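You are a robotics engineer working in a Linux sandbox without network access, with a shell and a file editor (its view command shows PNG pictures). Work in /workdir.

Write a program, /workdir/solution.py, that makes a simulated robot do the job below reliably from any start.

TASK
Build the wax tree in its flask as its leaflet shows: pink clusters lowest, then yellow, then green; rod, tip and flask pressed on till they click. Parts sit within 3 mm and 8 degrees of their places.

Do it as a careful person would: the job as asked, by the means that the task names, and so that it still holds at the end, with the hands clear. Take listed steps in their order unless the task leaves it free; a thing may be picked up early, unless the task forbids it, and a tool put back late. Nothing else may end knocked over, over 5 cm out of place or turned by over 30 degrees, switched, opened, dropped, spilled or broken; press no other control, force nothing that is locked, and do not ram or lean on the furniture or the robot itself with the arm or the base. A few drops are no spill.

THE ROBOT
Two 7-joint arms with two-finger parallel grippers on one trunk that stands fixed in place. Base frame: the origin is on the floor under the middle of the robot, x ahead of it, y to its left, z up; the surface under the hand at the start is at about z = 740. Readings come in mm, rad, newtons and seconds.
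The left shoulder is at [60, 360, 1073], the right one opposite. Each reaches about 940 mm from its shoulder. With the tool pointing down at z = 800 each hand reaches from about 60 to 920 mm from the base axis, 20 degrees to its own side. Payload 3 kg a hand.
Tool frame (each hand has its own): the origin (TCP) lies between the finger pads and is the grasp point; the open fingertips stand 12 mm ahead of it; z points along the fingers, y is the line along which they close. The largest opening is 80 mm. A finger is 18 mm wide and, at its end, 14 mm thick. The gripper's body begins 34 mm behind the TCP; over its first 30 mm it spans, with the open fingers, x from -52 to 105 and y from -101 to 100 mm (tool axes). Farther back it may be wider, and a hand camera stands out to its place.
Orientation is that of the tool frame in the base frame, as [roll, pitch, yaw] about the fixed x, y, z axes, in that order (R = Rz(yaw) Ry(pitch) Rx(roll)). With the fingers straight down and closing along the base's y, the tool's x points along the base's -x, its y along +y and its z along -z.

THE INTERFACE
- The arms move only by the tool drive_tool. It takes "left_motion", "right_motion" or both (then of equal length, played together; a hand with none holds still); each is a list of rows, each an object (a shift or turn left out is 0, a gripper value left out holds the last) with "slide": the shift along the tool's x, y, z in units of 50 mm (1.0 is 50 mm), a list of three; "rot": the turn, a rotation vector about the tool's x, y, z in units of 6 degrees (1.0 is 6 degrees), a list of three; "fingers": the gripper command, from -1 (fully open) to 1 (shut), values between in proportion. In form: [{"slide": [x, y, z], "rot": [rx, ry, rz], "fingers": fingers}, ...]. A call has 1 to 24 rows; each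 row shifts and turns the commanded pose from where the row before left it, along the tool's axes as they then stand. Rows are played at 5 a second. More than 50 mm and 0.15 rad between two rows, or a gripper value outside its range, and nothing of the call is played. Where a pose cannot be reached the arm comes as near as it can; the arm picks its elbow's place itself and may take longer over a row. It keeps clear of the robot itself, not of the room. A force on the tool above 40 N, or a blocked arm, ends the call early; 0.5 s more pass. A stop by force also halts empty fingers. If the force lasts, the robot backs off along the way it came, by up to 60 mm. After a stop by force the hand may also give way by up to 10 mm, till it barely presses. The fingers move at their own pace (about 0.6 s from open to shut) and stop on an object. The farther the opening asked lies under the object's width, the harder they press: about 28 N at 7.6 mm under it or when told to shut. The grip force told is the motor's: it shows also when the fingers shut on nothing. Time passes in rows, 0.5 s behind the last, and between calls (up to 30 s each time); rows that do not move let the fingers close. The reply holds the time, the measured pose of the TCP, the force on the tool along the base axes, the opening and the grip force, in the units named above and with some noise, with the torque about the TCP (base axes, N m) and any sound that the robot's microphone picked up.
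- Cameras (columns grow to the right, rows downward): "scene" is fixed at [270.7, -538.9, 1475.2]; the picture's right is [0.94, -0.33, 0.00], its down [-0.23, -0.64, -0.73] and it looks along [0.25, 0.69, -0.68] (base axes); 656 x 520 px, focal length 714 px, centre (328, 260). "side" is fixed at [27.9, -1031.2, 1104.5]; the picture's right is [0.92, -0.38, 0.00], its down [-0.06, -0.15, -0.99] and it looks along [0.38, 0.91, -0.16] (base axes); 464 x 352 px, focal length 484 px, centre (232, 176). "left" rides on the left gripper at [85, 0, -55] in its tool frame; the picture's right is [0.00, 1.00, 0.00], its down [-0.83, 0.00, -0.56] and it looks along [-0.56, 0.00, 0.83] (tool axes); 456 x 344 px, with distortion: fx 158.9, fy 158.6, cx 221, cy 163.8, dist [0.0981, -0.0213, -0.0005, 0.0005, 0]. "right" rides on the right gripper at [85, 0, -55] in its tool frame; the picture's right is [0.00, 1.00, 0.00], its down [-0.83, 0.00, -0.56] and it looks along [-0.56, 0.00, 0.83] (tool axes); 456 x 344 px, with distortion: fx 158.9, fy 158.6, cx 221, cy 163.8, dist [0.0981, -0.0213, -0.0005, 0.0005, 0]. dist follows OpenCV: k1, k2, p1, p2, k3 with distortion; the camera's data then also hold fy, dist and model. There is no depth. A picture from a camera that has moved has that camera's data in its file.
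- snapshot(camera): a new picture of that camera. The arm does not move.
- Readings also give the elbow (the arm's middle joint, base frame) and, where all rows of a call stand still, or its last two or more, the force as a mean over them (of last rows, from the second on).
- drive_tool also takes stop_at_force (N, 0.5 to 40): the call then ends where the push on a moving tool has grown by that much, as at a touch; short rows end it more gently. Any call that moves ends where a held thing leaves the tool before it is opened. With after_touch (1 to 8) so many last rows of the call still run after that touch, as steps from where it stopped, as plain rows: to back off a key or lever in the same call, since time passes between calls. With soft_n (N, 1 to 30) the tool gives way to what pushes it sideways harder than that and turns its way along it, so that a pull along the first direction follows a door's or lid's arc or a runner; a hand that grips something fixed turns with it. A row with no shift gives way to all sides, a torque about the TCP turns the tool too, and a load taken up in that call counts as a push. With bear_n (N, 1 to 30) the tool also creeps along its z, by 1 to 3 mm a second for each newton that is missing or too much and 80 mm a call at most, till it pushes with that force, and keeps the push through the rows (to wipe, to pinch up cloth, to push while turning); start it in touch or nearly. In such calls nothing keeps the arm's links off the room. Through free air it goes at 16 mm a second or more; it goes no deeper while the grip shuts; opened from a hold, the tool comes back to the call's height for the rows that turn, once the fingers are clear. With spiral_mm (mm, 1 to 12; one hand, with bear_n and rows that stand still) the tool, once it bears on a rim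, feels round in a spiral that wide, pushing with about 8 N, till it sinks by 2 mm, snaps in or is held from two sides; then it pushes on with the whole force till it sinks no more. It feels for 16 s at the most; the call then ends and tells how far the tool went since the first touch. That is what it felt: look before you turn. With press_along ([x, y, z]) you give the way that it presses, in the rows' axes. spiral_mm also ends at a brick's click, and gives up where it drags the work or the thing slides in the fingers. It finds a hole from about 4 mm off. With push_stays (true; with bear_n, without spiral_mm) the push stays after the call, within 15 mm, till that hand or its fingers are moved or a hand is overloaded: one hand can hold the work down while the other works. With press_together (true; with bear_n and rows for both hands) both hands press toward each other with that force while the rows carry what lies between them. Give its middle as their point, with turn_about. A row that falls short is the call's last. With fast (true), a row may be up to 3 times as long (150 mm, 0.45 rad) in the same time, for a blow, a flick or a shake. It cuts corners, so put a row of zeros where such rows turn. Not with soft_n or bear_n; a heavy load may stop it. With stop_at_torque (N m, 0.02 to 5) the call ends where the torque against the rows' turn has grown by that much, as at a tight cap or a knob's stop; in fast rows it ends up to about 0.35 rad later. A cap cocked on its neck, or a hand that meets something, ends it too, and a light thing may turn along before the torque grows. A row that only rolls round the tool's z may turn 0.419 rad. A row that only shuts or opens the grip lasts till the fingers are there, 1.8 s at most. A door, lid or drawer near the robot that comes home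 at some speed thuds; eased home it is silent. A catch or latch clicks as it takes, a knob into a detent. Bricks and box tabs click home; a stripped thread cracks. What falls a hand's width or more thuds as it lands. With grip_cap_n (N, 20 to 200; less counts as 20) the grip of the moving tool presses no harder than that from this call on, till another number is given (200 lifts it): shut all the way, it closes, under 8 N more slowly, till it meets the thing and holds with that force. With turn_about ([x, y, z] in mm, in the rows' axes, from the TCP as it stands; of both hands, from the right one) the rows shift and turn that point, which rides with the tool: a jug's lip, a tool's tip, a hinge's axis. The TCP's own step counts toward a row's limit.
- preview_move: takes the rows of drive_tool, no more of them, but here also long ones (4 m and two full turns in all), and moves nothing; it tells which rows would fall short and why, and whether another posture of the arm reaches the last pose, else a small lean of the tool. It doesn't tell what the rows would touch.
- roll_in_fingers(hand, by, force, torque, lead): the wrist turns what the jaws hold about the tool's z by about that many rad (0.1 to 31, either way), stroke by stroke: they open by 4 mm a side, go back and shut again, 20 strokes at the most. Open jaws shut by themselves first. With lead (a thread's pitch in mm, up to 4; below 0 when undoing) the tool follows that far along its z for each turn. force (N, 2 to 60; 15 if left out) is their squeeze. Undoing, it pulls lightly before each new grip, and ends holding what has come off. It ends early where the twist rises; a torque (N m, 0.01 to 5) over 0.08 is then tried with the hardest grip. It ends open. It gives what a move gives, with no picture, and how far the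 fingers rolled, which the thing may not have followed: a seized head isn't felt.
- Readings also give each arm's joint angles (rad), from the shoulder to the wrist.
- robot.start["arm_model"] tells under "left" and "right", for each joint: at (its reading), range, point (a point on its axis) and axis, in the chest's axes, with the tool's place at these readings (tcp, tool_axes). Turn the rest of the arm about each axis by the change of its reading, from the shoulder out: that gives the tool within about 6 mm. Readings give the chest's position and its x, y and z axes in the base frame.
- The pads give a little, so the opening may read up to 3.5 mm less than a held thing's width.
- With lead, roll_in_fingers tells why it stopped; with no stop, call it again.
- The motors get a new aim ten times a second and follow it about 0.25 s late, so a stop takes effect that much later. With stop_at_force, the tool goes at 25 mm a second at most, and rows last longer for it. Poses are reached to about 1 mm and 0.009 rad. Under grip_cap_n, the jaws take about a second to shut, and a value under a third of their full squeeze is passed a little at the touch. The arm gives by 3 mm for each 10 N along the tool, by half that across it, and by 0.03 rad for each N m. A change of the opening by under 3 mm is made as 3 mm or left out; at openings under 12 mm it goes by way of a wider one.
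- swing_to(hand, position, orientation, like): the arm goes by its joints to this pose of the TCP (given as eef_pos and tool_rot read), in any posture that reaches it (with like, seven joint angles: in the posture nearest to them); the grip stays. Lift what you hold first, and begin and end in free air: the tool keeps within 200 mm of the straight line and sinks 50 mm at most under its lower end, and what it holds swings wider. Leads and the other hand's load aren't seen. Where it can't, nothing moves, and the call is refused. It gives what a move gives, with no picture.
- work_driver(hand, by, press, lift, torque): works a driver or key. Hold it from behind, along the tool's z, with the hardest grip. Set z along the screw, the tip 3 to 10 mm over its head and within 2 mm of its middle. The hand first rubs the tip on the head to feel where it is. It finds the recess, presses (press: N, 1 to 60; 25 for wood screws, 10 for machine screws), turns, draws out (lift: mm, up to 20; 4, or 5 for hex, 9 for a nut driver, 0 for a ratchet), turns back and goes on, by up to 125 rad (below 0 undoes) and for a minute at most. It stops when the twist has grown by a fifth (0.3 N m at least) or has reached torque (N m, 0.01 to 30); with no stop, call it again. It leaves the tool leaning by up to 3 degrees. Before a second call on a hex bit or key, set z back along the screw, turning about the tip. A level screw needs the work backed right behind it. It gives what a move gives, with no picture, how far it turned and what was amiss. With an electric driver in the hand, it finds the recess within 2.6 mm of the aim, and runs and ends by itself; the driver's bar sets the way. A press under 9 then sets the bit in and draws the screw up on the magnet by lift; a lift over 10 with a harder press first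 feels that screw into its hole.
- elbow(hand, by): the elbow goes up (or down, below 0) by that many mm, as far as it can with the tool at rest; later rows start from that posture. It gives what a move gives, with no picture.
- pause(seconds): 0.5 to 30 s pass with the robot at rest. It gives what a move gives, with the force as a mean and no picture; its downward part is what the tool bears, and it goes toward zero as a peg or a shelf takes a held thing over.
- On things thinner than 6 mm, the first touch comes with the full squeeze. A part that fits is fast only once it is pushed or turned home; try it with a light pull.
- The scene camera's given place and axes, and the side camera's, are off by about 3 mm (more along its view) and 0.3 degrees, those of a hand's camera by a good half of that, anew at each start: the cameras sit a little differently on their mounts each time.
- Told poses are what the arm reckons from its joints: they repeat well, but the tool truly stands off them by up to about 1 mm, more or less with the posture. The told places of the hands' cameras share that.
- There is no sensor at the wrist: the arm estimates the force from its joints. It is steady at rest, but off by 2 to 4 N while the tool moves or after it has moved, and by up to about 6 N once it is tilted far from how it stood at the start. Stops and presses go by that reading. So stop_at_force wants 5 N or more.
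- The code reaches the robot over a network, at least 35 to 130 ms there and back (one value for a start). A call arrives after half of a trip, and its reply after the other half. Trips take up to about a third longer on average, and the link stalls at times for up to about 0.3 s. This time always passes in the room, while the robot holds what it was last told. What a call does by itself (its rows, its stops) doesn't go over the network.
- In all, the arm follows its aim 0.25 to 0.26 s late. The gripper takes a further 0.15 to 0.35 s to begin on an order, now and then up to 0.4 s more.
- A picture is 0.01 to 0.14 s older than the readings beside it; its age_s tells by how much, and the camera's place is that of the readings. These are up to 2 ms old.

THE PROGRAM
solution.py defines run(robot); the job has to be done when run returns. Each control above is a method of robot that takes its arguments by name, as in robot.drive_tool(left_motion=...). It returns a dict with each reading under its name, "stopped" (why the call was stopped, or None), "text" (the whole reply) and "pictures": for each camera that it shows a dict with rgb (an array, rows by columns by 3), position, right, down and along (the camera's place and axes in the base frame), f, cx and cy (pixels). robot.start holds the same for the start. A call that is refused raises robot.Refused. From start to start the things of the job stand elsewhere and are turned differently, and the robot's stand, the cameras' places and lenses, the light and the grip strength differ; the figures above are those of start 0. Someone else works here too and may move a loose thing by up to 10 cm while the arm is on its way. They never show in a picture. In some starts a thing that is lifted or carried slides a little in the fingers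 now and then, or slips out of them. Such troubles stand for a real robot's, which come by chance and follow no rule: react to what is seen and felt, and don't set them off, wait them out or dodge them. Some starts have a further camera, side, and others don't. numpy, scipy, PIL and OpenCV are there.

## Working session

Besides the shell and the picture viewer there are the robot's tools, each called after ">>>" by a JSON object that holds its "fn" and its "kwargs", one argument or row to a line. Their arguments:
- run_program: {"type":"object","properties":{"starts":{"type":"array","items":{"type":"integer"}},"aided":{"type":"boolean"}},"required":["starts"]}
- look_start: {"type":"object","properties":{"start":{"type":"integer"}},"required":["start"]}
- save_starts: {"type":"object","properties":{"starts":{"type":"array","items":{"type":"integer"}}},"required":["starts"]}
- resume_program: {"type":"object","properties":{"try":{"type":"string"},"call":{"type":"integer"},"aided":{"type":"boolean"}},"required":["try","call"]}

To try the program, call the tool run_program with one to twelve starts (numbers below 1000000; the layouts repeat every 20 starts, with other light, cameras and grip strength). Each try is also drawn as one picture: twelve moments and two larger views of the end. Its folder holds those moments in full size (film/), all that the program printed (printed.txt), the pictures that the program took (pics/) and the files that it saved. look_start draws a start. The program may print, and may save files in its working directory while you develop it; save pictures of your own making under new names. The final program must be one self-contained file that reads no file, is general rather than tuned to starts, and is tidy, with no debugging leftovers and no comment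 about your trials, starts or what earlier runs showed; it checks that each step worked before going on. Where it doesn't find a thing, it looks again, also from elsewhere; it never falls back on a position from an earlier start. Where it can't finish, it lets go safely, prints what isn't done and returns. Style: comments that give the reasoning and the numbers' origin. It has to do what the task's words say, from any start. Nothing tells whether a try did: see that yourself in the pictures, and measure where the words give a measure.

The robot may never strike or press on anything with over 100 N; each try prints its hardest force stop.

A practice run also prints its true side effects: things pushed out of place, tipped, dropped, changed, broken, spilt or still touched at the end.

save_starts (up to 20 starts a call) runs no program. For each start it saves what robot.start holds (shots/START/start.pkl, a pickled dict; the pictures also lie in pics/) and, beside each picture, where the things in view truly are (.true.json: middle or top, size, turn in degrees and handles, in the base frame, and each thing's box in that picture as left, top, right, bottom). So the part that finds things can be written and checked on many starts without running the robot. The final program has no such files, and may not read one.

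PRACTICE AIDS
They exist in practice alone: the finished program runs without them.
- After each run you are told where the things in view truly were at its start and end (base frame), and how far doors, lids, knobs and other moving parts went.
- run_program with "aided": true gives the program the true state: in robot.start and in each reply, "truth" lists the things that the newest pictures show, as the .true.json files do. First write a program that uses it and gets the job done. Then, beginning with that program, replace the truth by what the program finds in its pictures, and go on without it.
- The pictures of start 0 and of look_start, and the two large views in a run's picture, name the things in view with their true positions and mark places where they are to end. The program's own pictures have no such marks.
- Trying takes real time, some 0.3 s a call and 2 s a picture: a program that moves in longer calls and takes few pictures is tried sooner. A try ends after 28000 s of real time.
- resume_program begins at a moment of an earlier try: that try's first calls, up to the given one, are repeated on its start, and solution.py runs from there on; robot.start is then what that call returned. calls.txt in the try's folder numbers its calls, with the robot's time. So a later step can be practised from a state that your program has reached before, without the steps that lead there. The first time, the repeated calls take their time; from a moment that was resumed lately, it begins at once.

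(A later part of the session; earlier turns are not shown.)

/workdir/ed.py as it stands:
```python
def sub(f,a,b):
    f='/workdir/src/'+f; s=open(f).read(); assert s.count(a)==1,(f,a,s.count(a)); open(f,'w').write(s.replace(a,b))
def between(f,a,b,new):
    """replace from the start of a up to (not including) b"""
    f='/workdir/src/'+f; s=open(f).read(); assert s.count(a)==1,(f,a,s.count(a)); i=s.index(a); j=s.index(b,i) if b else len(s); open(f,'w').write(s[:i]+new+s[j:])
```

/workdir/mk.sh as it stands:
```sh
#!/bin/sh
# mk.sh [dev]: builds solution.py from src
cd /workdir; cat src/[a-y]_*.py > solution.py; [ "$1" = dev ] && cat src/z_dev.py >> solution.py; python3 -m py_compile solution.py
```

```bash
cd /workdir
./mk.sh dev
```

```text
(no output)
```

>>> {"fn": "run_program", "kwargs": {
  "starts": [42,47,51,53,58,49],
  "aided": true
}}

```text
start 42: the program ran to its end; ended at 1462 s after 959 calls; force stops 0; side effects: none; picture: runs/040_start42/film.png
truly, at the start (base frame, mm): sprue base middle [408.0, -88.0, 748.0], turned -1.0 degrees; bead cluster middle [518.0, 178.0, 746.0], turned 97.0 degrees; bead cluster middle [523.0, 456.0, 746.0], turned 37.0 degrees; disc cluster middle [609.0, 358.0, 746.0], turned -169.0 degrees; disc cluster middle [343.0, 26.0, 746.0], turned 82.0 degrees; earring cluster middle [542.0, 265.0, 746.0], turned 105.0 degrees; earring cluster middle [442.0, 269.0, 746.0], turned -10.0 degrees; earring cluster middle [524.0, 393.0, 746.0], turned -174.0 degrees; earring cluster middle [411.0, 208.0, 746.0], turned -102.0 degrees; flask sleeve middle [507.0, 78.0, 757.0], turned 31.0 degrees; sprue rod middle [605.0, 70.0, 805.0], turned -90.0 degrees; wax tip middle [442.0, 342.0, 747.0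], turned -50.0 degrees; casting flask middle [621.0, -110.0, 770.0], turned -129.0 degrees; hatch panel middle [590.0, -213.0, 786.0], turned 180.0 degrees; barrel panel middle [590.0, -255.0, 786.0], turned 0.0 degrees; barrel panel middle [590.0, -293.0, 786.0], turned 0.0 degrees
truly, at the end (base frame, mm): sprue base middle [451.0, -9.0, 748.0], turned -91.0 degrees; bead cluster middle [451.0, -8.0, 776.0], turned -60.0 degrees; bead cluster middle [451.0, -9.0, 766.0], turned 29.0 degrees; disc cluster middle [451.0, -8.0, 787.0], turned 30.0 degrees; disc cluster middle [451.0, -8.0, 798.0], turned 120.0 degrees; earring cluster middle [451.0, -8.0, 821.0], turned -60.0 degrees; earring cluster middle [451.0, -8.0, 832.0], turned -151.0 degrees; earring cluster middle [451.0, -8.0, 810.0], turned 29.0 degrees; earring cluster middle [451.0, -8.0, 843.0], turned 119.0 degrees; flask sleeve middle [451.0, -9.0, 877.0], turned 90.0 degrees; sprue rod middle [451.0, -9.0, 802.0], turned -90.0 degrees; wax tip middle [451.0, -9.0, 857.0], turned -50.0 degrees; casting flask middle [451.0, -9.0, 809.0], turned 0.0 degrees; hatch panel middle [590.0, -213.0, 786.0], turned 180.0 degrees; end plate middle [458.0, -230.0, 753.0], turned -90.0 degrees; barrel panel middle [590.0, -255.0, 786.0], turned 0.0 degrees
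Step 12 (flask): stopped in row 4 (left hand): the arm was blocked (forearm on something outside); the commanded pose is now the m
Step 12 (flask): the flask did not go home
Step 12 (flask): the flask did not go home
The tree stands in its flask.
yaws [0, 1, 1, 1, 0, 1, 0, 0] tilts [0, 0, 0, 0, 0, 0, 0, 0]
rod z746 t0 d0 tip z849 t0 d0 flask z746 t180 d0 sleeve z860 t0 d0
[959 1462s] cpu 41

start 47: the program ran to its end; ended at 978 s after 610 calls; force stops 0; side effects: wax flask is still touched; picture: runs/040_start47/film.png
truly, at the start (base frame, mm): sprue base middle [435.0, 115.0, 748.0], turned -3.0 degrees; bead cluster middle [583.0, -112.0, 746.0], turned 25.0 degrees; bead cluster middle [445.0, 214.0, 746.0], turned -102.0 degrees; disc cluster middle [699.0, 73.0, 746.0], turned -14.0 degrees; disc cluster middle [445.0, -133.0, 746.0], turned 164.0 degrees; earring cluster middle [487.0, 313.0, 746.0], turned -110.0 degrees; earring cluster middle [604.0, 186.0, 746.0], turned -62.0 degrees; earring cluster middle [696.0, 194.0, 746.0], turned -171.0 degrees; earring cluster middle [506.0, 199.0, 746.0], turned -96.0 degrees; flask sleeve middle [403.0, 4.0, 757.0], turned 17.0 degrees; sprue rod middle [655.0, 20.0, 805.0], turned -90.0 degrees; wax tip middle [631.0, 68.0, 747.0], turned -11.0 degrees; casting flask middle [536.0, 68.0, 770.0], turned 81.0 degrees; hatch panel middle [640.0, -263.0, 786.0], turned 180.0 degrees; end plate middle [508.0, -280.0, 753.0], turned -90.0 degrees; barrel panel middle [640.0, -305.0, 786.0], turned 0.0 degrees
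truly, at the end (base frame, mm): sprue base middle [630.0, 329.0, 748.0], turned -3.0 degrees; bead cluster middle [630.0, 329.0, 766.0], turned 0.0 degrees; bead cluster middle [630.0, 329.0, 776.0], turned 91.0 degrees; disc cluster middle [630.0, 329.0, 798.0], turned -89.0 degrees; disc cluster middle [630.0, 329.0, 787.0], turned -179.0 degrees; earring cluster middle [630.0, 329.0, 810.0], turned -178.0 degrees; earring cluster middle [630.0, 329.0, 821.0], turned 92.0 degrees; earring cluster middle [631.0, 330.0, 843.0], turned -90.0 degrees; earring cluster middle [630.0, 329.0, 832.0], turned -179.0 degrees; flask sleeve middle [403.0, 4.0, 757.0], turned 17.0 degrees; sprue rod middle [630.0, 329.0, 802.0], turned -90.0 degrees; wax tip middle [630.0, 329.0, 857.0], turned -11.0 degrees; casting flask middle [416.0, 186.0, 1005.0], turned 73.0 degrees; bearing bush middle [408.0, -425.0, 748.0], turned -90.0 degrees; contact ring middle [465.0, -454.0, 746.0], turned -90.0 degrees; shaft spacer middle [475.0, -398.0, 751.0], turned -90.0 degrees
Step 11 (tip): the flask is not where it should be
Step 12 (flask): stopped in row 4 (left hand): the arm was blocked (forearm on something outside); the commanded pose is now the m
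Step 12 (flask): stopped in row 2 (left hand): the arm was blocked (forearm on something outside); the commanded pose is now the m
Step 12 (flask): stopped in row 2 (left hand): the arm was blocked (forearm on something outside); the commanded pose is now the m
Step 12 (flask): stopped in row 2 (left hand): the arm was blocked (forearm on something outside); the commanded pose is now the m
Step 12 (flask): stopped in row 7 (left hand): the arm was blocked; the commanded pose is now the measured one
Step 12 (flask): stopped in row 5 (left hand): the arm was blocked (forearm on something outside); the commanded pose is now the m
Step 12 (flask): stopped in row 5 (left hand): the arm was blocked (forearm on something outside); the commanded pose is now the m
Step 12 (flask): stopped in row 4 (left hand): the arm was blocked (forearm on something outside); the commanded pose is now the m
Step 12 (flask): stopped in row 4 (left hand): the arm was blocked (forearm on something outside); the commanded pose is now the m
Not done: flask, sleeve; the flask could not be put in its place.
The hands could not be cleared: stopped in row 3 (left hand): the arm was blocked (forearm on something outside); the commanded po
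yaws [0, 1, 1, 1, 2, 2, 1, 0] tilts [0, 0, 0, 0, 0, 0, 0, 0]
rod z746 t0 d0 tip z849 t0 d0
[610 978s] cpu 28

start 51: the program ran to its end; ended at 1212 s after 777 calls; force stops 0; side effects: none; picture: runs/040_start51/film.png
truly, at the start (base frame, mm): sprue base middle [531.0, 119.0, 748.0], turned -96.0 degrees; bead cluster middle [384.0, 354.0, 746.0], turned 180.0 degrees; bead cluster middle [329.0, 227.0, 746.0], turned -106.0 degrees; disc cluster middle [448.0, 121.0, 746.0], turned 143.0 degrees; disc cluster middle [653.0, 9.0, 746.0], turned -169.0 degrees; earring cluster middle [480.0, -1.0, 746.0], turned 68.0 degrees; earring cluster middle [342.0, 149.0, 746.0], turned -75.0 degrees; earring cluster middle [306.0, 317.0, 746.0], turned 144.0 degrees; earring cluster middle [418.0, 247.0, 746.0], turned 52.0 degrees; flask sleeve middle [636.0, -136.0, 757.0], turned -105.0 degrees; sprue rod middle [555.0, 20.0, 805.0], turned -90.0 degrees; wax tip middle [554.0, 205.0, 747.0], turned -162.0 degrees; casting flask middle [638.0, 179.0, 770.0], turned 65.0 degrees; hatch panel middle [540.0, -263.0, 786.0], turned 180.0 degrees; barrel panel middle [540.0, -305.0, 786.0], turned 0.0 degrees; barrel panel middle [540.0, -343.0, 786.0], turned 0.0 degrees
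truly, at the end (base frame, mm): sprue base middle [328.0, -91.0, 748.0], turned -111.0 degrees; bead cluster middle [329.0, -91.0, 766.0], turned 135.0 degrees; bead cluster middle [329.0, -91.0, 776.0], turned 45.0 degrees; disc cluster middle [328.0, -91.0, 787.0], turned -43.0 degrees; disc cluster middle [328.0, -91.0, 798.0], turned 47.0 degrees; earring cluster middle [328.0, -91.0, 810.0], turned -43.0 degrees; earring cluster middle [329.0, -91.0, 832.0], turned 136.0 degrees; earring cluster middle [329.0, -91.0, 843.0], turned -134.0 degrees; earring cluster middle [328.0, -91.0, 821.0], turned -134.0 degrees; flask sleeve middle [328.0, -92.0, 877.0], turned -106.0 degrees; sprue rod middle [328.0, -91.0, 802.0], turned -90.0 degrees; wax tip middle [328.0, -91.0, 857.0], turned -162.0 degrees; casting flask middle [328.0, -91.0, 809.0], turned 44.0 degrees; end plate middle [408.0, -280.0, 753.0], turned -90.0 degrees; hatch panel middle [540.0, -263.0, 786.0], turned 180.0 degrees; barrel panel middle [540.0, -305.0, 786.0], turned 0.0 degrees
Step 12 (flask): stopped in row 2 (left hand): the arm was blocked (forearm on something outside); the commanded pose is now the m
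The tree stands in its flask.
yaws [0, 0, 2, 2, 2, 1, 1, 1] tilts [0, 0, 0, 0, 0, 0, 0, 0]
rod z746 t0 d0 tip z849 t0 d0 flask z746 t0 d0 sleeve z860 t0 d1
[777 1212s] cpu 28

start 53: the program ran to its end; ended at 2144 s after 1413 calls; force stops 0; side effects: none; picture: runs/040_start53/film.png
truly, at the start (base frame, mm): sprue base middle [742.0, 117.0, 748.0], turned 166.0 degrees; bead cluster middle [859.0, 31.0, 746.0], turned 4.0 degrees; bead cluster middle [645.0, 445.0, 746.0], turned -44.0 degrees; disc cluster middle [611.0, 179.0, 746.0], turned 131.0 degrees; disc cluster middle [836.0, 108.0, 746.0], turned -65.0 degrees; earring cluster middle [762.0, 297.0, 746.0], turned -159.0 degrees; earring cluster middle [586.0, 325.0, 746.0], turned 63.0 degrees; earring cluster middle [680.0, 288.0, 746.0], turned 6.0 degrees; earring cluster middle [850.0, 177.0, 746.0], turned -52.0 degrees; flask sleeve middle [637.0, 44.0, 757.0], turned 88.0 degrees; sprue rod middle [755.0, 20.0, 805.0], turned -90.0 degrees; wax tip middle [617.0, 119.0, 747.0], turned -172.0 degrees; casting flask middle [591.0, -81.0, 770.0], turned -51.0 degrees; end plate middle [608.0, -280.0, 753.0], turned -90.0 degrees
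truly, at the end (base frame, mm): sprue base middle [532.0, 127.0, 748.0], turned 165.0 degrees; bead cluster middle [532.0, 128.0, 776.0], turned -137.0 degrees; bead cluster middle [532.0, 128.0, 766.0], turned -50.0 degrees; disc cluster middle [532.0, 128.0, 787.0], turned -50.0 degrees; disc cluster middle [532.0, 128.0, 798.0], turned 40.0 degrees; earring cluster middle [532.0, 128.0, 810.0], turned -49.0 degrees; earring cluster middle [532.0, 128.0, 821.0], turned -139.0 degrees; earring cluster middle [532.0, 128.0, 843.0], turned 41.0 degrees; flask sleeve middle [533.0, 127.0, 877.0], turned 85.0 degrees; sprue rod middle [532.0, 127.0, 802.0], turned -91.0 degrees; wax tip middle [532.0, 127.0, 857.0], turned 128.0 degrees; casting flask middle [532.0, 127.0, 809.0], turned 31.0 degrees; bearing bush middle [508.0, -425.0, 748.0], turned -90.0 degrees
Step 3 (pink): the pink is not where it should be
Step 6 (yellow): a cluster stays out of line
Step 6 (yellow): the cluster is not on the rod
Step 6 (yellow): a cluster stays out of line
Step 8 (green): the left hand cannot get over its aim
The tree stands in its flask.
yaws [0, 3, 0, 0, 1, 1, 0, 1] tilts [0, 0, 0, 0, 0, 0, 0, 0]
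rod z746 t0 d0 tip z849 t1 d0 flask z746 t0 d0 sleeve z860 t0 d1
[1413 2144s] cpu 72

start 58: the program ran to its end; ended at 1751 s after 1159 calls; force stops 0; side effects: none; picture: runs/040_start58/film.png
truly, at the start (base frame, mm): sprue base middle [312.0, -61.0, 748.0], turned -13.0 degrees; bead cluster middle [287.0, 261.0, 746.0], turned -61.0 degrees; bead cluster middle [352.0, 397.0, 746.0], turned 36.0 degrees; disc cluster middle [530.0, 509.0, 746.0], turned 41.0 degrees; disc cluster middle [422.0, 229.0, 746.0], turned 92.0 degrees; earring cluster middle [547.0, 394.0, 746.0], turned -22.0 degrees; earring cluster middle [360.0, 285.0, 746.0], turned 140.0 degrees; earring cluster middle [503.0, 146.0, 746.0], turned -61.0 degrees; earring cluster middle [554.0, 293.0, 746.0], turned -136.0 degrees; flask sleeve middle [432.0, -13.0, 757.0], turned 136.0 degrees; sprue rod middle [555.0, 70.0, 805.0], turned -90.0 degrees; wax tip middle [344.0, 118.0, 747.0], turned 105.0 degrees; casting flask middle [640.0, 18.0, 770.0], turned -54.0 degrees; hatch panel middle [540.0, -213.0, 786.0], turned 180.0 degrees; barrel panel middle [540.0, -255.0, 786.0], turned 0.0 degrees; end plate middle [408.0, -230.0, 753.0], turned -90.0 degrees
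truly, at the end (base frame, mm): sprue base middle [449.0, 349.0, 748.0], turned -13.0 degrees; bead cluster middle [450.0, 350.0, 766.0], turned 60.0 degrees; bead cluster middle [449.0, 350.0, 776.0], turned 150.0 degrees; disc cluster middle [450.0, 350.0, 787.0], turned -120.0 degrees; disc cluster middle [450.0, 350.0, 798.0], turned 150.0 degrees; earring cluster middle [450.0, 350.0, 810.0], turned 58.0 degrees; earring cluster middle [450.0, 350.0, 843.0], turned -32.0 degrees; earring cluster middle [450.0, 350.0, 832.0], turned 60.0 degrees; earring cluster middle [450.0, 350.0, 821.0], turned 149.0 degrees; flask sleeve middle [449.0, 349.0, 877.0], turned 136.0 degrees; sprue rod middle [449.0, 349.0, 802.0], turned -90.0 degrees; wax tip middle [449.0, 349.0, 857.0], turned 105.0 degrees; casting flask middle [449.0, 349.0, 809.0], turned 164.0 degrees; contact ring middle [365.0, -404.0, 746.0], turned -90.0 degrees; bearing bush middle [308.0, -375.0, 748.0], turned -90.0 degrees; shaft spacer middle [375.0, -348.0, 751.0], turned -90.0 degrees
Step 12 (flask): stopped in row 4 (left hand): the held thing left the tool; the commanded pose is now the measured one
Step 12 (flask): the flask did not go home
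Step 12 (flask): the flask did not go home
Step 12 (flask): stopped (left hand): the held thing left the tool; the commanded pose is now the measured one
Step 12 (flask): the flask did not go home
The tree stands in its flask.
yaws [0, 0, 0, 0, -2, -1, 0, -2] tilts [0, 0, 0, 0, 0, 0, 0, 0]
rod z746 t0 d0 tip z849 t0 d0 flask z746 t180 d0 sleeve z860 t0 d0
[1159 1751s] cpu 47

start 49: the program ran to its end; ended at 940 s after 613 calls; force stops 0; side effects: wax flask is still touched; picture: runs/040_start49/film.png
truly, at the start (base frame, mm): sprue base middle [481.0, 394.0, 748.0], turned -138.0 degrees; bead cluster middle [637.0, 84.0, 746.0], turned -88.0 degrees; bead cluster middle [640.0, 232.0, 746.0], turned -92.0 degrees; disc cluster middle [324.0, 89.0, 746.0], turned -75.0 degrees; disc cluster middle [317.0, -31.0, 746.0], turned -43.0 degrees; earring cluster middle [618.0, 304.0, 746.0], turned -165.0 degrees; earring cluster middle [433.0, 225.0, 746.0], turned 42.0 degrees; earring cluster middle [455.0, -24.0, 746.0], turned -27.0 degrees; earring cluster middle [394.0, 100.0, 746.0], turned -47.0 degrees; flask sleeve middle [548.0, 153.0, 757.0], turned -24.0 degrees; sprue rod middle [555.0, 20.0, 805.0], turned -90.0 degrees; wax tip middle [656.0, 13.0, 747.0], turned -133.0 degrees; casting flask middle [623.0, -91.0, 770.0], turned 52.0 degrees; hatch panel middle [540.0, -263.0, 786.0], turned 180.0 degrees; barrel panel middle [540.0, -305.0, 786.0], turned 0.0 degrees; end plate middle [408.0, -280.0, 753.0], turned -90.0 degrees
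truly, at the end (base frame, mm): sprue base middle [490.0, 329.0, 748.0], turned -138.0 degrees; bead cluster middle [491.0, 328.0, 776.0], turned -1.0 degrees; bead cluster middle [490.0, 328.0, 766.0], turned -90.0 degrees; disc cluster middle [491.0, 328.0, 798.0], turned -1.0 degrees; disc cluster middle [491.0, 328.0, 787.0], turned 89.0 degrees; earring cluster middle [490.0, 328.0, 832.0], turned -89.0 degrees; earring cluster middle [490.0, 329.0, 843.0], turned -178.0 degrees; earring cluster middle [490.0, 328.0, 810.0], turned 90.0 degrees; earring cluster middle [491.0, 328.0, 821.0], turned -1.0 degrees; flask sleeve middle [548.0, 153.0, 757.0], turned -24.0 degrees; sprue rod middle [490.0, 329.0, 802.0], turned -90.0 degrees; casting flask middle [382.0, -5.0, 850.0], turned 88.0 degrees; end plate middle [408.0, -280.0, 753.0], turned -90.0 degrees; hatch panel middle [540.0, -263.0, 786.0], turned 180.0 degrees; barrel panel middle [540.0, -305.0, 786.0], turned 0.0 degrees; bearing bush middle [308.0, -425.0, 748.0], turned -90.0 degrees
Step 12 (flask): stopped in row 4 (left hand): the arm was blocked (forearm on something outside); the commanded pose is now the m
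Step 12 (flask): stopped in row 2 (left hand): the arm was blocked (forearm on something outside); the commanded pose is now the m
Step 12 (flask): stopped in row 2 (left hand): the arm was blocked (forearm on something outside); the commanded pose is now the m
Step 12 (flask): stopped in row 2 (left hand): the arm was blocked (forearm on something outside); the commanded pose is now the m
Step 12 (flask): stopped in row 2 (left hand): the arm was blocked (forearm on something outside); the commanded pose is now the m
Step 12 (flask): stopped in row 2 (left hand): the arm was blocked; the commanded pose is now the measured one
Step 12 (flask): stopped in row 2 (left hand): the arm was blocked; the commanded pose is now the measured one
Step 12 (flask): stopped in row 2 (left hand): the arm was blocked; the commanded pose is now the measured one
Step 12 (flask): stopped in row 2 (left hand): the arm was blocked; the commanded pose is now the measured one
Not done: flask, sleeve; the flask could not be put in its place.
The hands could not be cleared: stopped in row 2 (left hand): the arm was blocked; the commanded pose is now the measured one
yaws [0, -1, -1, -1, 0, -1, 1, 2] tilts [0, 0, 0, 0, 0, 0, 0, 0]
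rod z746 t0 d0 tip z849 t0 d0
[613 940s] cpu 23
```

```bash
cd /workdir; ls runs | tail -12; cat runs/040_start47/log.txt | cut -c1-220 | tail -80
```

```text
037_start2
037_start4
037_start5
037_start6
038_start5
039_start0
040_start42
040_start47
040_start49
040_start51
040_start53
040_start58
[338 568s]   meas green loose xy ov 0.90 d [-0.2 -0.2  0. ] rot [0. 0. 0.] err 0.2 0.6 -0.0 yaw 0.6 tilt 0
[338 568s]   meas base built xy ov 0.98 d [0.8 0.2 0. ] rot [0. 0. 0.] err 0.8 0.5 0.0 yaw 0.0 tilt 0
[341 572s]   INHAND green [ 1.2 -0.4 -0.8] tilt 1 46.4 1.5
[341 572s]   meas green loose xy ov 0.89 d [-0.7 -0.3  0. ] rot [0. 0. 0.] err 0.5 0.2 0.7 yaw 0.6 tilt 1
[341 572s] RELEASE green built tcp [629.7 329.4 862. ] grip 46.4 1.5
[355 592s]   meas rod loose xyz ov 0.95 d [-0.2  0.1 -0.2] rot [0. 0. 0.] err -0.1 0.4 0.7 yaw 0.0 tilt 0
[361 601s] TURNS True [0. 4. 1. 0. 1. 1.] err [-1.  2.  0.  0.  0. -0.] match 0.68 far 0.61 without 0.28
[361 601s] PICK left green [506.9 199.  745.5] cost 2 w 46.8 z [0.0, 0.0, -1.0]
[365 608s]   meas green loose xyw ov 0.88 d [ 0.1 -0.2  0. ] rot [ 0.   0.  -1.3] err 1.0 -0.2 0.0 yaw -0.7 tilt 0
[370 624s]   meas green loose xywz ov 0.92 d [-0.7  0.5 -0.5] rot [0.  0.  1.7] err 0.3 0.4 -0.5 yaw 1.1 tilt 0
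[375 631s]   holds 46.4 1.6
[380 642s]   INHAND green [ 0.4 -0.3 -0.8] tilt 0 46.4 1.3
[380 642s]   meas green loose xy ov 0.92 d [0.4 0.2 0. ] rot [0. 0. 0.] err 0.2 0.6 0.7 yaw 0.5 tilt 0
[380 642s]   meas base built xy ov 0.99 d [0.6 0.4 0. ] rot [0. 0. 0.] err 0.5 0.8 0.0 yaw 0.0 tilt 0
[384 648s]   INHAND green [ 0.4 -0.4 -0.7] tilt 0 46.4 1.6
[384 648s]   meas green loose xy ov 0.90 d [0.6 0.4 0. ] rot [0. 0. 0.] err 0.4 0.9 -0.2 yaw 1.1 tilt 0
[384 648s] RELEASE green built tcp [629.7 329.5 861.1] grip 46.4 1.6
[398 669s]   meas rod loose xyz ov 0.98 d [0.4 0.1 0.2] rot [0. 0. 0.] err 0.3 0.5 0.9 yaw 0.0 tilt 0
[404 678s] TURNS True [0. 4. 1. 0. 1. 1. 0.] err [-1.  2.  0.  0.  0. -0.  0.] match 0.72 far 0.64 without 0.32
[404 678s] PICK left green [696.6 193.9 745.5] cost 2 w 46.8 z [0.0, 0.0, -1.0]
[408 682s]   meas green loose xyw ov 0.87 d [-0.3  0.3  0. ] rot [0.  0.  2.6] err 0.3 0.2 0.0 yaw 1.0 tilt 0
[413 694s]   meas green loose xywz ov 0.92 d [ 0.3 -0.5  0.1] rot [ 0.   0.  -1.8] err 0.6 -0.4 0.1 yaw -0.8 tilt 0
[418 701s]   holds 46.4 1.4
[423 708s]   INHAND green [ 0.4 -0.5 -1. ] tilt 0 46.4 1.7
[423 708s]   meas green loose xy ov 0.91 d [0.4 0.5 0. ] rot [0. 0. 0.] err 0.6 1.1 -0.5 yaw -0.3 tilt 0
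[423 708s]   meas base built xy ov 0.98 d [0.5 0.1 0. ] rot [0. 0. 0.] err 0.8 0.5 0.0 yaw 0.0 tilt 0
[427 714s]   INHAND green [ 0.2 -0.1 -0.3] tilt 1 46.4 1.1
[427 714s]   meas green loose xy ov 0.92 d [0.7 0.  0. ] rot [0. 0. 0.] err 0.9 0.2 0.2 yaw -0.8 tilt 1
[427 714s] RELEASE green built tcp [630.2 329.3 861.1] grip 46.4 1.1
[441 734s]   meas rod loose xyz ov 0.95 d [-0.2  0.1 -0.4] rot [0. 0. 0.] err 0.1 0.5 0.5 yaw 0.0 tilt 0
[447 743s] TURNS True [0. 4. 2. 1. 1. 1. 2. 4.] err [-1.  2.  0. -1. -1. -1.  0.  0.] match 0.60 far 0.54 without 0.17
[447 743s] PICK left flask [536.5  67.9 770. ] cost 13 w 60.0 z [0.07, 0.42, -0.91]
[451 749s]   meas flask loose xyw ov 0.99 d [-0.3 -0.1  0. ] rot [ 0.  0. -0.] err 0.1 -0.2 0.0 yaw 0.0 tilt 90
[456 757s]   meas flask loose xyw ov 0.73 d [-18.1   4.    0. ] rot [-0.  -0.   9.1] err 17.0 -50.2 0.0 yaw 0.0 tilt 90
Step 11 (tip): the flask is not where it should be
[484 792s] SURVEY 13 missing [] left 530.0 ceil 881.0 881.0
[495 813s]   meas rod loose xyz ov 0.94 d [-0.  -0.2  0.1] rot [0. 0. 0.] err 0.0 0.4 0.6 yaw 0.0 tilt 0
[501 822s] TURNS True [0. 4. 2. 2. 1. 1. 1. 4.] err [-1.  2.  0.  0. -1. -1. -1.  0.] match 0.45 far 0.42 without 0.23
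[501 822s] PICK left tip [631.3  67.6 746.1] cost 0 w 16.6 z [0.0, 0.0, -1.0]
[505 827s]   meas tip loose xy ov 0.98 d [0.3 0.2 0. ] rot [0. 0. 0.] err 0.6 -0.2 0.0 yaw 0.0 tilt 0
[510 839s]   meas tip loose xyz ov 0.97 d [-0.6 -0.3  0.8] rot [0. 0. 0.] err 0.1 -0.6 0.8 yaw 0.0 tilt 0
[514 844s]   holds 16.2 35.8
[519 851s]   INHAND tip [ 0.6 -0.  -1.4] tilt 0 16.2 36.1
[519 851s]   meas tip loose xy ov 0.94 d [-0.2 -0.   0. ] rot [0. 0. 0.] err 0.1 -0.5 -0.5 yaw 0.0 tilt 0
[519 851s]   meas base built xy ov 0.98 d [ 0.5 -0.5  0. ] rot [0. 0. 0.] err 0.5 -0.1 0.0 yaw 0.0 tilt 0
[521 856s] STOP drive_tool row 11 (left hand): changed by as much as was asked [630.5, 329.1, 867.9] [0.3, -1.0, 1.4]
[522 858s] heard: snap
[522 858s] PUSH True calls 1 [630.5 329.2 864.4]
[522 858s] RELEASE tip built tcp [630.5 329.2 864.4] grip 16.2 35.9
[537 879s]   meas tip built xyz ov 0.92 d [0.2 0.3 0.8] rot [0. 0. 0.] err 0.2 0.7 0.8 yaw 0.0 tilt 0
[543 888s] TURNS True [0. 4. 2. 3. 1. 1. 2. 5.] err [-1.  2.  0.  1. -2. -2.  0.  1.] match 0.40 far 0.38 without 0.22
[543 888s] TWIST 7 -3.0
[561 914s] TURNS True [0. 4. 3. 2. 1. 1. 2. 1.] err [-1.  2.  1.  0. -2. -2.  0. -0.] match 0.46 far 0.42 without 0.26
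[561 914s] PICK left flask [511.7 121.3 770. ] cost 13 w 60.0 z [-0.11, 0.41, -0.91]
[565 919s]   meas flask loose xyw ov 0.99 d [-0.5  0.3  0. ] rot [-0.  0. -0.] err 0.2 0.6 0.0 yaw 0.0 tilt 90
[570 927s]   meas flask loose xyw ov 0.99 d [ 0.  -0.2  0. ] rot [ 0.  -0.   0.1] err 0.3 0.4 0.0 yaw 0.0 tilt 90
[576 936s]   holds 59.8 35.8
[580 942s] STOP drive_tool row 4 (left hand): the arm was blocked (forearm on something outside) [501.4, 151.2, 855.7] [1.9, -0.8, -4.1]
Step 12 (flask): stopped in row 4 (left hand): the arm was blocked (forearm on something outside); the commanded pose is now the measured one
[581 943s] STOP drive_tool row 2 (left hand): the arm was blocked (forearm on something outside) [499.6, 148.9, 856.9] [1.2, -0.6, -5.6]
Step 12 (flask): stopped in row 2 (left hand): the arm was blocked (forearm on something outside); the commanded pose is now the measured one
[582 944s] STOP drive_tool row 2 (left hand): the arm was blocked (forearm on something outside) [499.0, 147.8, 857.9] [2.4, -1.6, -6.0]
Step 12 (flask): stopped in row 2 (left hand): the arm was blocked (forearm on something outside); the commanded pose is now the measured one
[583 945s] STOP drive_tool row 2 (left hand): the arm was blocked (forearm on something outside) [498.6, 147.1, 859.3] [1.8, -0.6, -5.8]
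Step 12 (flask): stopped in row 2 (left hand): the arm was blocked (forearm on something outside); the commanded pose is now the measured one
[584 947s] STOP drive_tool row 7 (left hand): the arm was blocked [498.7, 146.4, 1009.2] [0.9, -0.9, -4.2]
Step 12 (flask): stopped in row 7 (left hand): the arm was blocked; the commanded pose is now the measured one
[590 954s] STOP drive_tool row 5 (left hand): the arm was blocked (forearm on something outside) [453.2, 151.3, 1048.8] [0.1, -1.3, -2.5]
Step 12 (flask): stopped in row 5 (left hand): the arm was blocked (forearm on something outside); the commanded pose is now the measured one
[595 960s] STOP drive_tool row 5 (left hand): the arm was blocked (forearm on something outside) [450.1, 155.4, 1051.3] [0.5, 0.0, -3.6]
Step 12 (flask): stopped in row 5 (left hand): the arm was blocked (forearm on something outside); the commanded pose is now the measured one
[600 966s] STOP drive_tool row 4 (left hand): the arm was blocked (forearm on something outside) [449.2, 155.7, 1046.3] [-0.4, -1.2, -2.9]
Step 12 (flask): stopped in row 4 (left hand): the arm was blocked (forearm on something outside); the commanded pose is now the measured one
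[605 972s] STOP drive_tool row 4 (left hand): the arm was blocked (forearm on something outside) [448.7, 156.8, 1041.8] [-0.1, -0.8, -3.4]
Step 12 (flask): stopped in row 4 (left hand): the arm was blocked (forearm on something outside); the commanded pose is now the measured one
Not done: flask, sleeve; the flask could not be put in its place.
[610 978s] STOP drive_tool row 3 (left hand): the arm was blocked (forearm on something outside) [448.5, 158.2, 1033.5] [0.7, -1.5, -3.1]
The hands could not be cleared: stopped in row 3 (left hand): the arm was blocked (forearm on something outside); the commanded pose is now the measured one
yaws [0, 1, 1, 1, 2, 2, 1, 0] tilts [0, 0, 0, 0, 0, 0, 0, 0]
rod z746 t0 d0 tip z849 t0 d0
```

```bash
cd /workdir; wc -l src/*.py; cat src/a_head.py src/e_arm.py
```

```text
   74 src/a_head.py
   78 src/b_shapes.py
  274 src/c_vision.py
  136 src/d_room.py
  179 src/e_arm.py
  156 src/f_plan.py
  347 src/g_bench.py
  299 src/h_job.py
  128 src/z_dev.py
 1671 total
"""Builds the wax tree in its flask, in the order of the leaflet.

    1 base   2 rod, pressed in   3 two pink   4 two yellow   5 four green clusters,
    each a quarter turn from the one below   6 tip, pressed on   7 flask, pressed on   8 sleeve

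Parts are found by fitting their outlines to the hand camera's pictures. Every grip is chosen from
many by its clearance from the other things, and every step is looked at before the next begins.
Lengths are in mm and angles in rad, in the base frame unless a comment says otherwise.
"""
import itertools
from typing import NamedTuple

import cv2
import numpy as np
from scipy import ndimage, optimize, stats
from scipy.spatial import ConvexHull, cKDTree
from scipy.spatial.transform import Rotation

TABLE = 740.0                      # height of the table top, given with the robot
UP = np.array([0.0, 0.0, 1.0])
DOWN = np.diag([-1.0, 1.0, -1.0])  # tool axes with the fingers down, closing along the base's y
deg = np.radians


class Unfinished(Exception):
    """The job cannot go on."""


def turn(vector):
    return Rotation.from_rotvec(vector).as_matrix()


def turn_of(matrix):
    return Rotation.from_matrix(matrix).as_rotvec()


def wrap(angle, period=2 * np.pi):
    return (angle + period / 2) % period - period / 2


def pose(position, axes=np.eye(3)):
    frame = np.eye(4)
    frame[:3, :3], frame[:3, 3] = axes, position
    return frame


def shifted(frame, shift):
    return pose(shift) @ frame


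def spun(frame, angle, about):
    """The frame turned about the vertical through that point."""
    return pose(about, turn(angle * UP)) @ shifted(frame, -about)


def place(frame, points):
    return points @ frame[:3, :3].T + frame[:3, 3]


def distance(frame, other):
    return np.linalg.norm((frame - other)[:3, 3])


def angle_between(frame, other):
    return np.linalg.norm(turn_of(frame[:3, :3].T @ other[:3, :3]))


def yaw_of(frame):
    return np.arctan2(frame[1, 0], frame[0, 0])


def hand_axes(yaw, pitch=0.0):
    """Fingers down and turned by yaw; a pitch above 0 leans the hand so that its camera rises."""
    return turn(yaw * UP) @ DOWN @ turn([0, pitch, 0])


# ------------------------------------------------------------------------------------------- arm
class Retry(Exception):
    """Something is not as it was thought to be: look round again and begin the step anew."""


class Arm:
    """One arm: its kinematics, its moves, its jaws and what they hold."""

    def __init__(self, robot, side):
        self.robot, self.side = robot, side
        model = robot.start['arm_model'][side]
        chest = pose(robot.start['chest position'], np.transpose(robot.start['chest axes']))
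        self.zero, self.limits = np.array(model['at']), np.array(model['range'])
        self.axes = np.array(model['axis']) @ chest[:3, :3].T
        self.axes /= np.linalg.norm(self.axes, axis=1, keepdims=True)
        self.pivots = place(chest, np.array(model['point']))
        self.zero_tool = chest @ pose(model['tcp'], Rotation.from_matrix(
            np.transpose(model['tool_axes'])).as_matrix())
        self.mount = np.zeros(6)    # the camera's offset, see calibrate()
        self.wall = np.inf          # y of the wall on the left
        self.load = {}              # held part -> its frame in the tool's axes
        self.clicked = False
        self.taken = None           # the tool's pose and the opening when the load was taken
        self.read(robot.start)

    def links(self, joints):
        """How each link has moved from where the arm's model has it."""
        frames, frame = [], np.eye(4)
        for axes, pivot in zip(turn(self.axes * (joints - self.zero)[:, None]), self.pivots):
            frame = frame @ pose(pivot - axes @ pivot, axes)
            frames.append(frame)
        return frames

    def tool_at(self, joints):
        return self.links(joints)[-1] @ self.zero_tool

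    def forearm(self, joints):
        """Middles of two balls of 55 that hold the forearm's end, which bulges to its left."""
        return place(self.links(joints)[4], self.pivots[5] + np.outer([0, 80], self.axes[5]))

    def reach(self, tool, joints, fixed=None):
        """Moves all joints but the fixed one as little as may be till the tool has that pose.
        Returns them, or None where the pose is out of reach."""
        joints = joints.copy()
        for _ in range(40):
            links = np.array(self.links(joints))
            now = links[-1] @ self.zero_tool
            error = np.append((tool - now)[:3, 3] / 300, turn_of(tool[:3, :3] @ now[:3, :3].T))
            if np.abs(error).max() < 3e-4:
                within = np.all((joints > self.limits[:, 0] + 0.1) & (joints < self.limits[:, 1] - 0.1))
                # The arm is stretched at an elbow of 0.47; with the forearm rolled far it moves badly.
                return joints if within and joints[3] > 0.58 and abs(joints[4]) < 1.5 else None
            axes = np.einsum('ijk,ik->ij', links[:, :3, :3], self.axes)
            levers = now[:3, 3] - np.einsum('ijk,ik->ij', links[:, :3, :3], self.pivots) - links[:, :3, 3]
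            slopes = np.hstack([np.cross(axes, levers) / 300, axes]) * (np.arange(7) != fixed)[:, None]
            step = np.linalg.solve(slopes @ slopes.T + 1e-3 * np.eye(7), slopes @ error)
            joints += step / max(1, np.abs(step).max() / 0.4)
        return None

    def solve(self, tool):
        """Joint angles for the tool's pose with the elbow straight up, or None if out of reach."""
        offset = tool[:3, 3] - self.pivots[0]
        bearing = np.arctan2(offset[1], offset[0])
        middle = self.limits[6].mean()
        roll = wrap(np.arctan2(-tool[0, 1], tool[1, 1]) - bearing - middle) + middle
        joints = self.reach(tool, np.array([-bearing, 0.4, 0, 1.9, 0, 0.9, roll]), fixed=2)
        lack = 0 if joints is None else self.forearm(joints)[:, 1].max() + 80 - self.wall
        if lack > 0:
            # Near the wall the elbow swings inward, which turns the bulge back by 110 mm a rad.
            swung = joints + np.array([1.0, 0.2, -1.0, 0, 0, 0, -min(lack / 110, 0.6)])
            swung = self.reach(tool, swung, fixed=6)
            joints = joints if swung is None else swung
        return joints

    def read(self, reply):
        axes = Rotation.from_euler('xyz', reply[self.side + '_tool_rot']).as_matrix()
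        self.tool = pose(reply[self.side + '_eef_pos'], axes)
        self.joints = np.array(reply[self.side + '_joint angles'])
        self.opening = reply[self.side + '_gripper_width']
        self.squeeze = reply[self.side + '_grip_force']
        self.clicked |= any(line.startswith('heard') and ('snap' in line or 'click' in line)
                            for line in reply['text'].splitlines())
        for part, hold in self.load.items():
            part.frame = self.tool @ hold
        return reply['stopped']

    def carrying(self, frame, height=0.0):
        """The tool's pose that has the held part at that frame, or that much over it."""
        hold, = self.load.values()
        return shifted(frame @ np.linalg.inv(hold), height * UP)

    def drive(self, rows, **options):
        """Plays the rows; returns why they were stopped, or None."""
        for first in range(0, len(rows), 24):
            motion = {self.side + '_motion': rows[first:first + 24]}
            stopped = self.read(self.robot.drive_tool(**motion, **options))
            if stopped:
                return stopped
        return None

    def slide(self, target, pace=20.0, **options):
        """Goes straight to the pose, `pace` mm a row, and comes to rest there.

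        The rows are reckoned from the measured pose, so a second slide takes out what the first
        one left. Returns why the move was stopped, or None.
        """
        shift, axes = (target - self.tool)[:3, 3], self.tool[:3, :3]
        swing = turn_of(axes.T @ target[:3, :3])
        count = int(np.ceil(max(np.linalg.norm(shift) / pace, np.linalg.norm(swing) / 0.1, 1)))
        rows = [{'slide': ((axes @ turn(swing * i / count)).T @ shift / count / 50).tolist(),
                 'rot': (swing / count / deg(6)).tolist()} for i in range(count)]
        return self.drive(rows + [{}], **options)

    def go(self, target, pace=20.0, within=3.0, **options):
        """A slide that has to end within that many mm of the pose."""
        for _ in range(4):
            stopped = self.slide(target, pace, **options)
            if stopped:
                raise Retry(stopped)
            miss = distance(target, self.tool)
            if max(miss, 60 * angle_between(target, self.tool)) < within:
                return
        if miss > within + 1.5:
            raise Retry(f'the {self.side} hand stays {miss:.0f} mm short of its aim')

    def swing(self, joints):
        """Goes by the joints, which unlike rows leaves the elbow where it was planned."""
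        target = self.tool_at(joints)
        try:
            stopped = self.read(self.robot.swing_to(
                hand=self.side, position=target[:3, 3].tolist(), like=joints.tolist(),
                orientation=Rotation.from_matrix(target[:3, :3]).as_euler('xyz').tolist()))
        except self.robot.Refused:
            stopped = None
            for between in np.linspace(self.joints, joints, 5)[1:]:
                stopped = stopped or self.slide(self.tool_at(between), 30)
        if stopped:
            raise Retry(stopped)

    def push_home(self):
        """Presses down ever harder till there is a click. Returns whether there was one.

        Push fits take 5 to 25 N, and the arm's estimate of its force is off by up to 6 N.
        """
        down = (-UP @ self.tool[:3, :3]).tolist()
        for force in (12, 18, 24, 30):
            if not self.clicked:
                self.drive([{}] * 6, bear_n=force, press_along=down)
        if not self.clicked:
            self.slide(shifted(self.tool, -14 * UP), 1, stop_at_force=36)
        return self.clicked

    def jaws(self, opening):
        row = {'fingers': float(np.clip(1 - opening / 40, -1, 1))}
        if self.drive([row]):       # a stop may have halted the fingers
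            self.drive([row])

    def clamp(self, width, soft):
        """Grips with the full force, or a soft thing by 8 mm. Returns whether the jaws met it."""
        self.jaws(width - 8 if soft else 0)
        return self.squeeze > 5 and max(width - (7 if soft else 4), 2) < self.opening < width + 2

    def pinch(self, width):
        """Grips wax with 1 to 4 N. Returns whether the jaws met it.

        Wax cracks under the 20 N that come once the opening asked is 1 mm under its width. The
        jaws' least step is 3 mm, though, and is made for an order of 2: so from 2 mm over the
        width an order for just the width takes them in by that 1 mm without asking for it.
        """
        for attempt in range(4):
            self.jaws(width + 2.0 - 0.4 * attempt)
            if self.squeeze < 1.0:
                self.jaws(max(self.opening - 2.2, width - 0.7 - 0.3 * attempt))
            if self.squeeze >= 0.7:
                return True
            self.jaws(width + 6)
        return False
```

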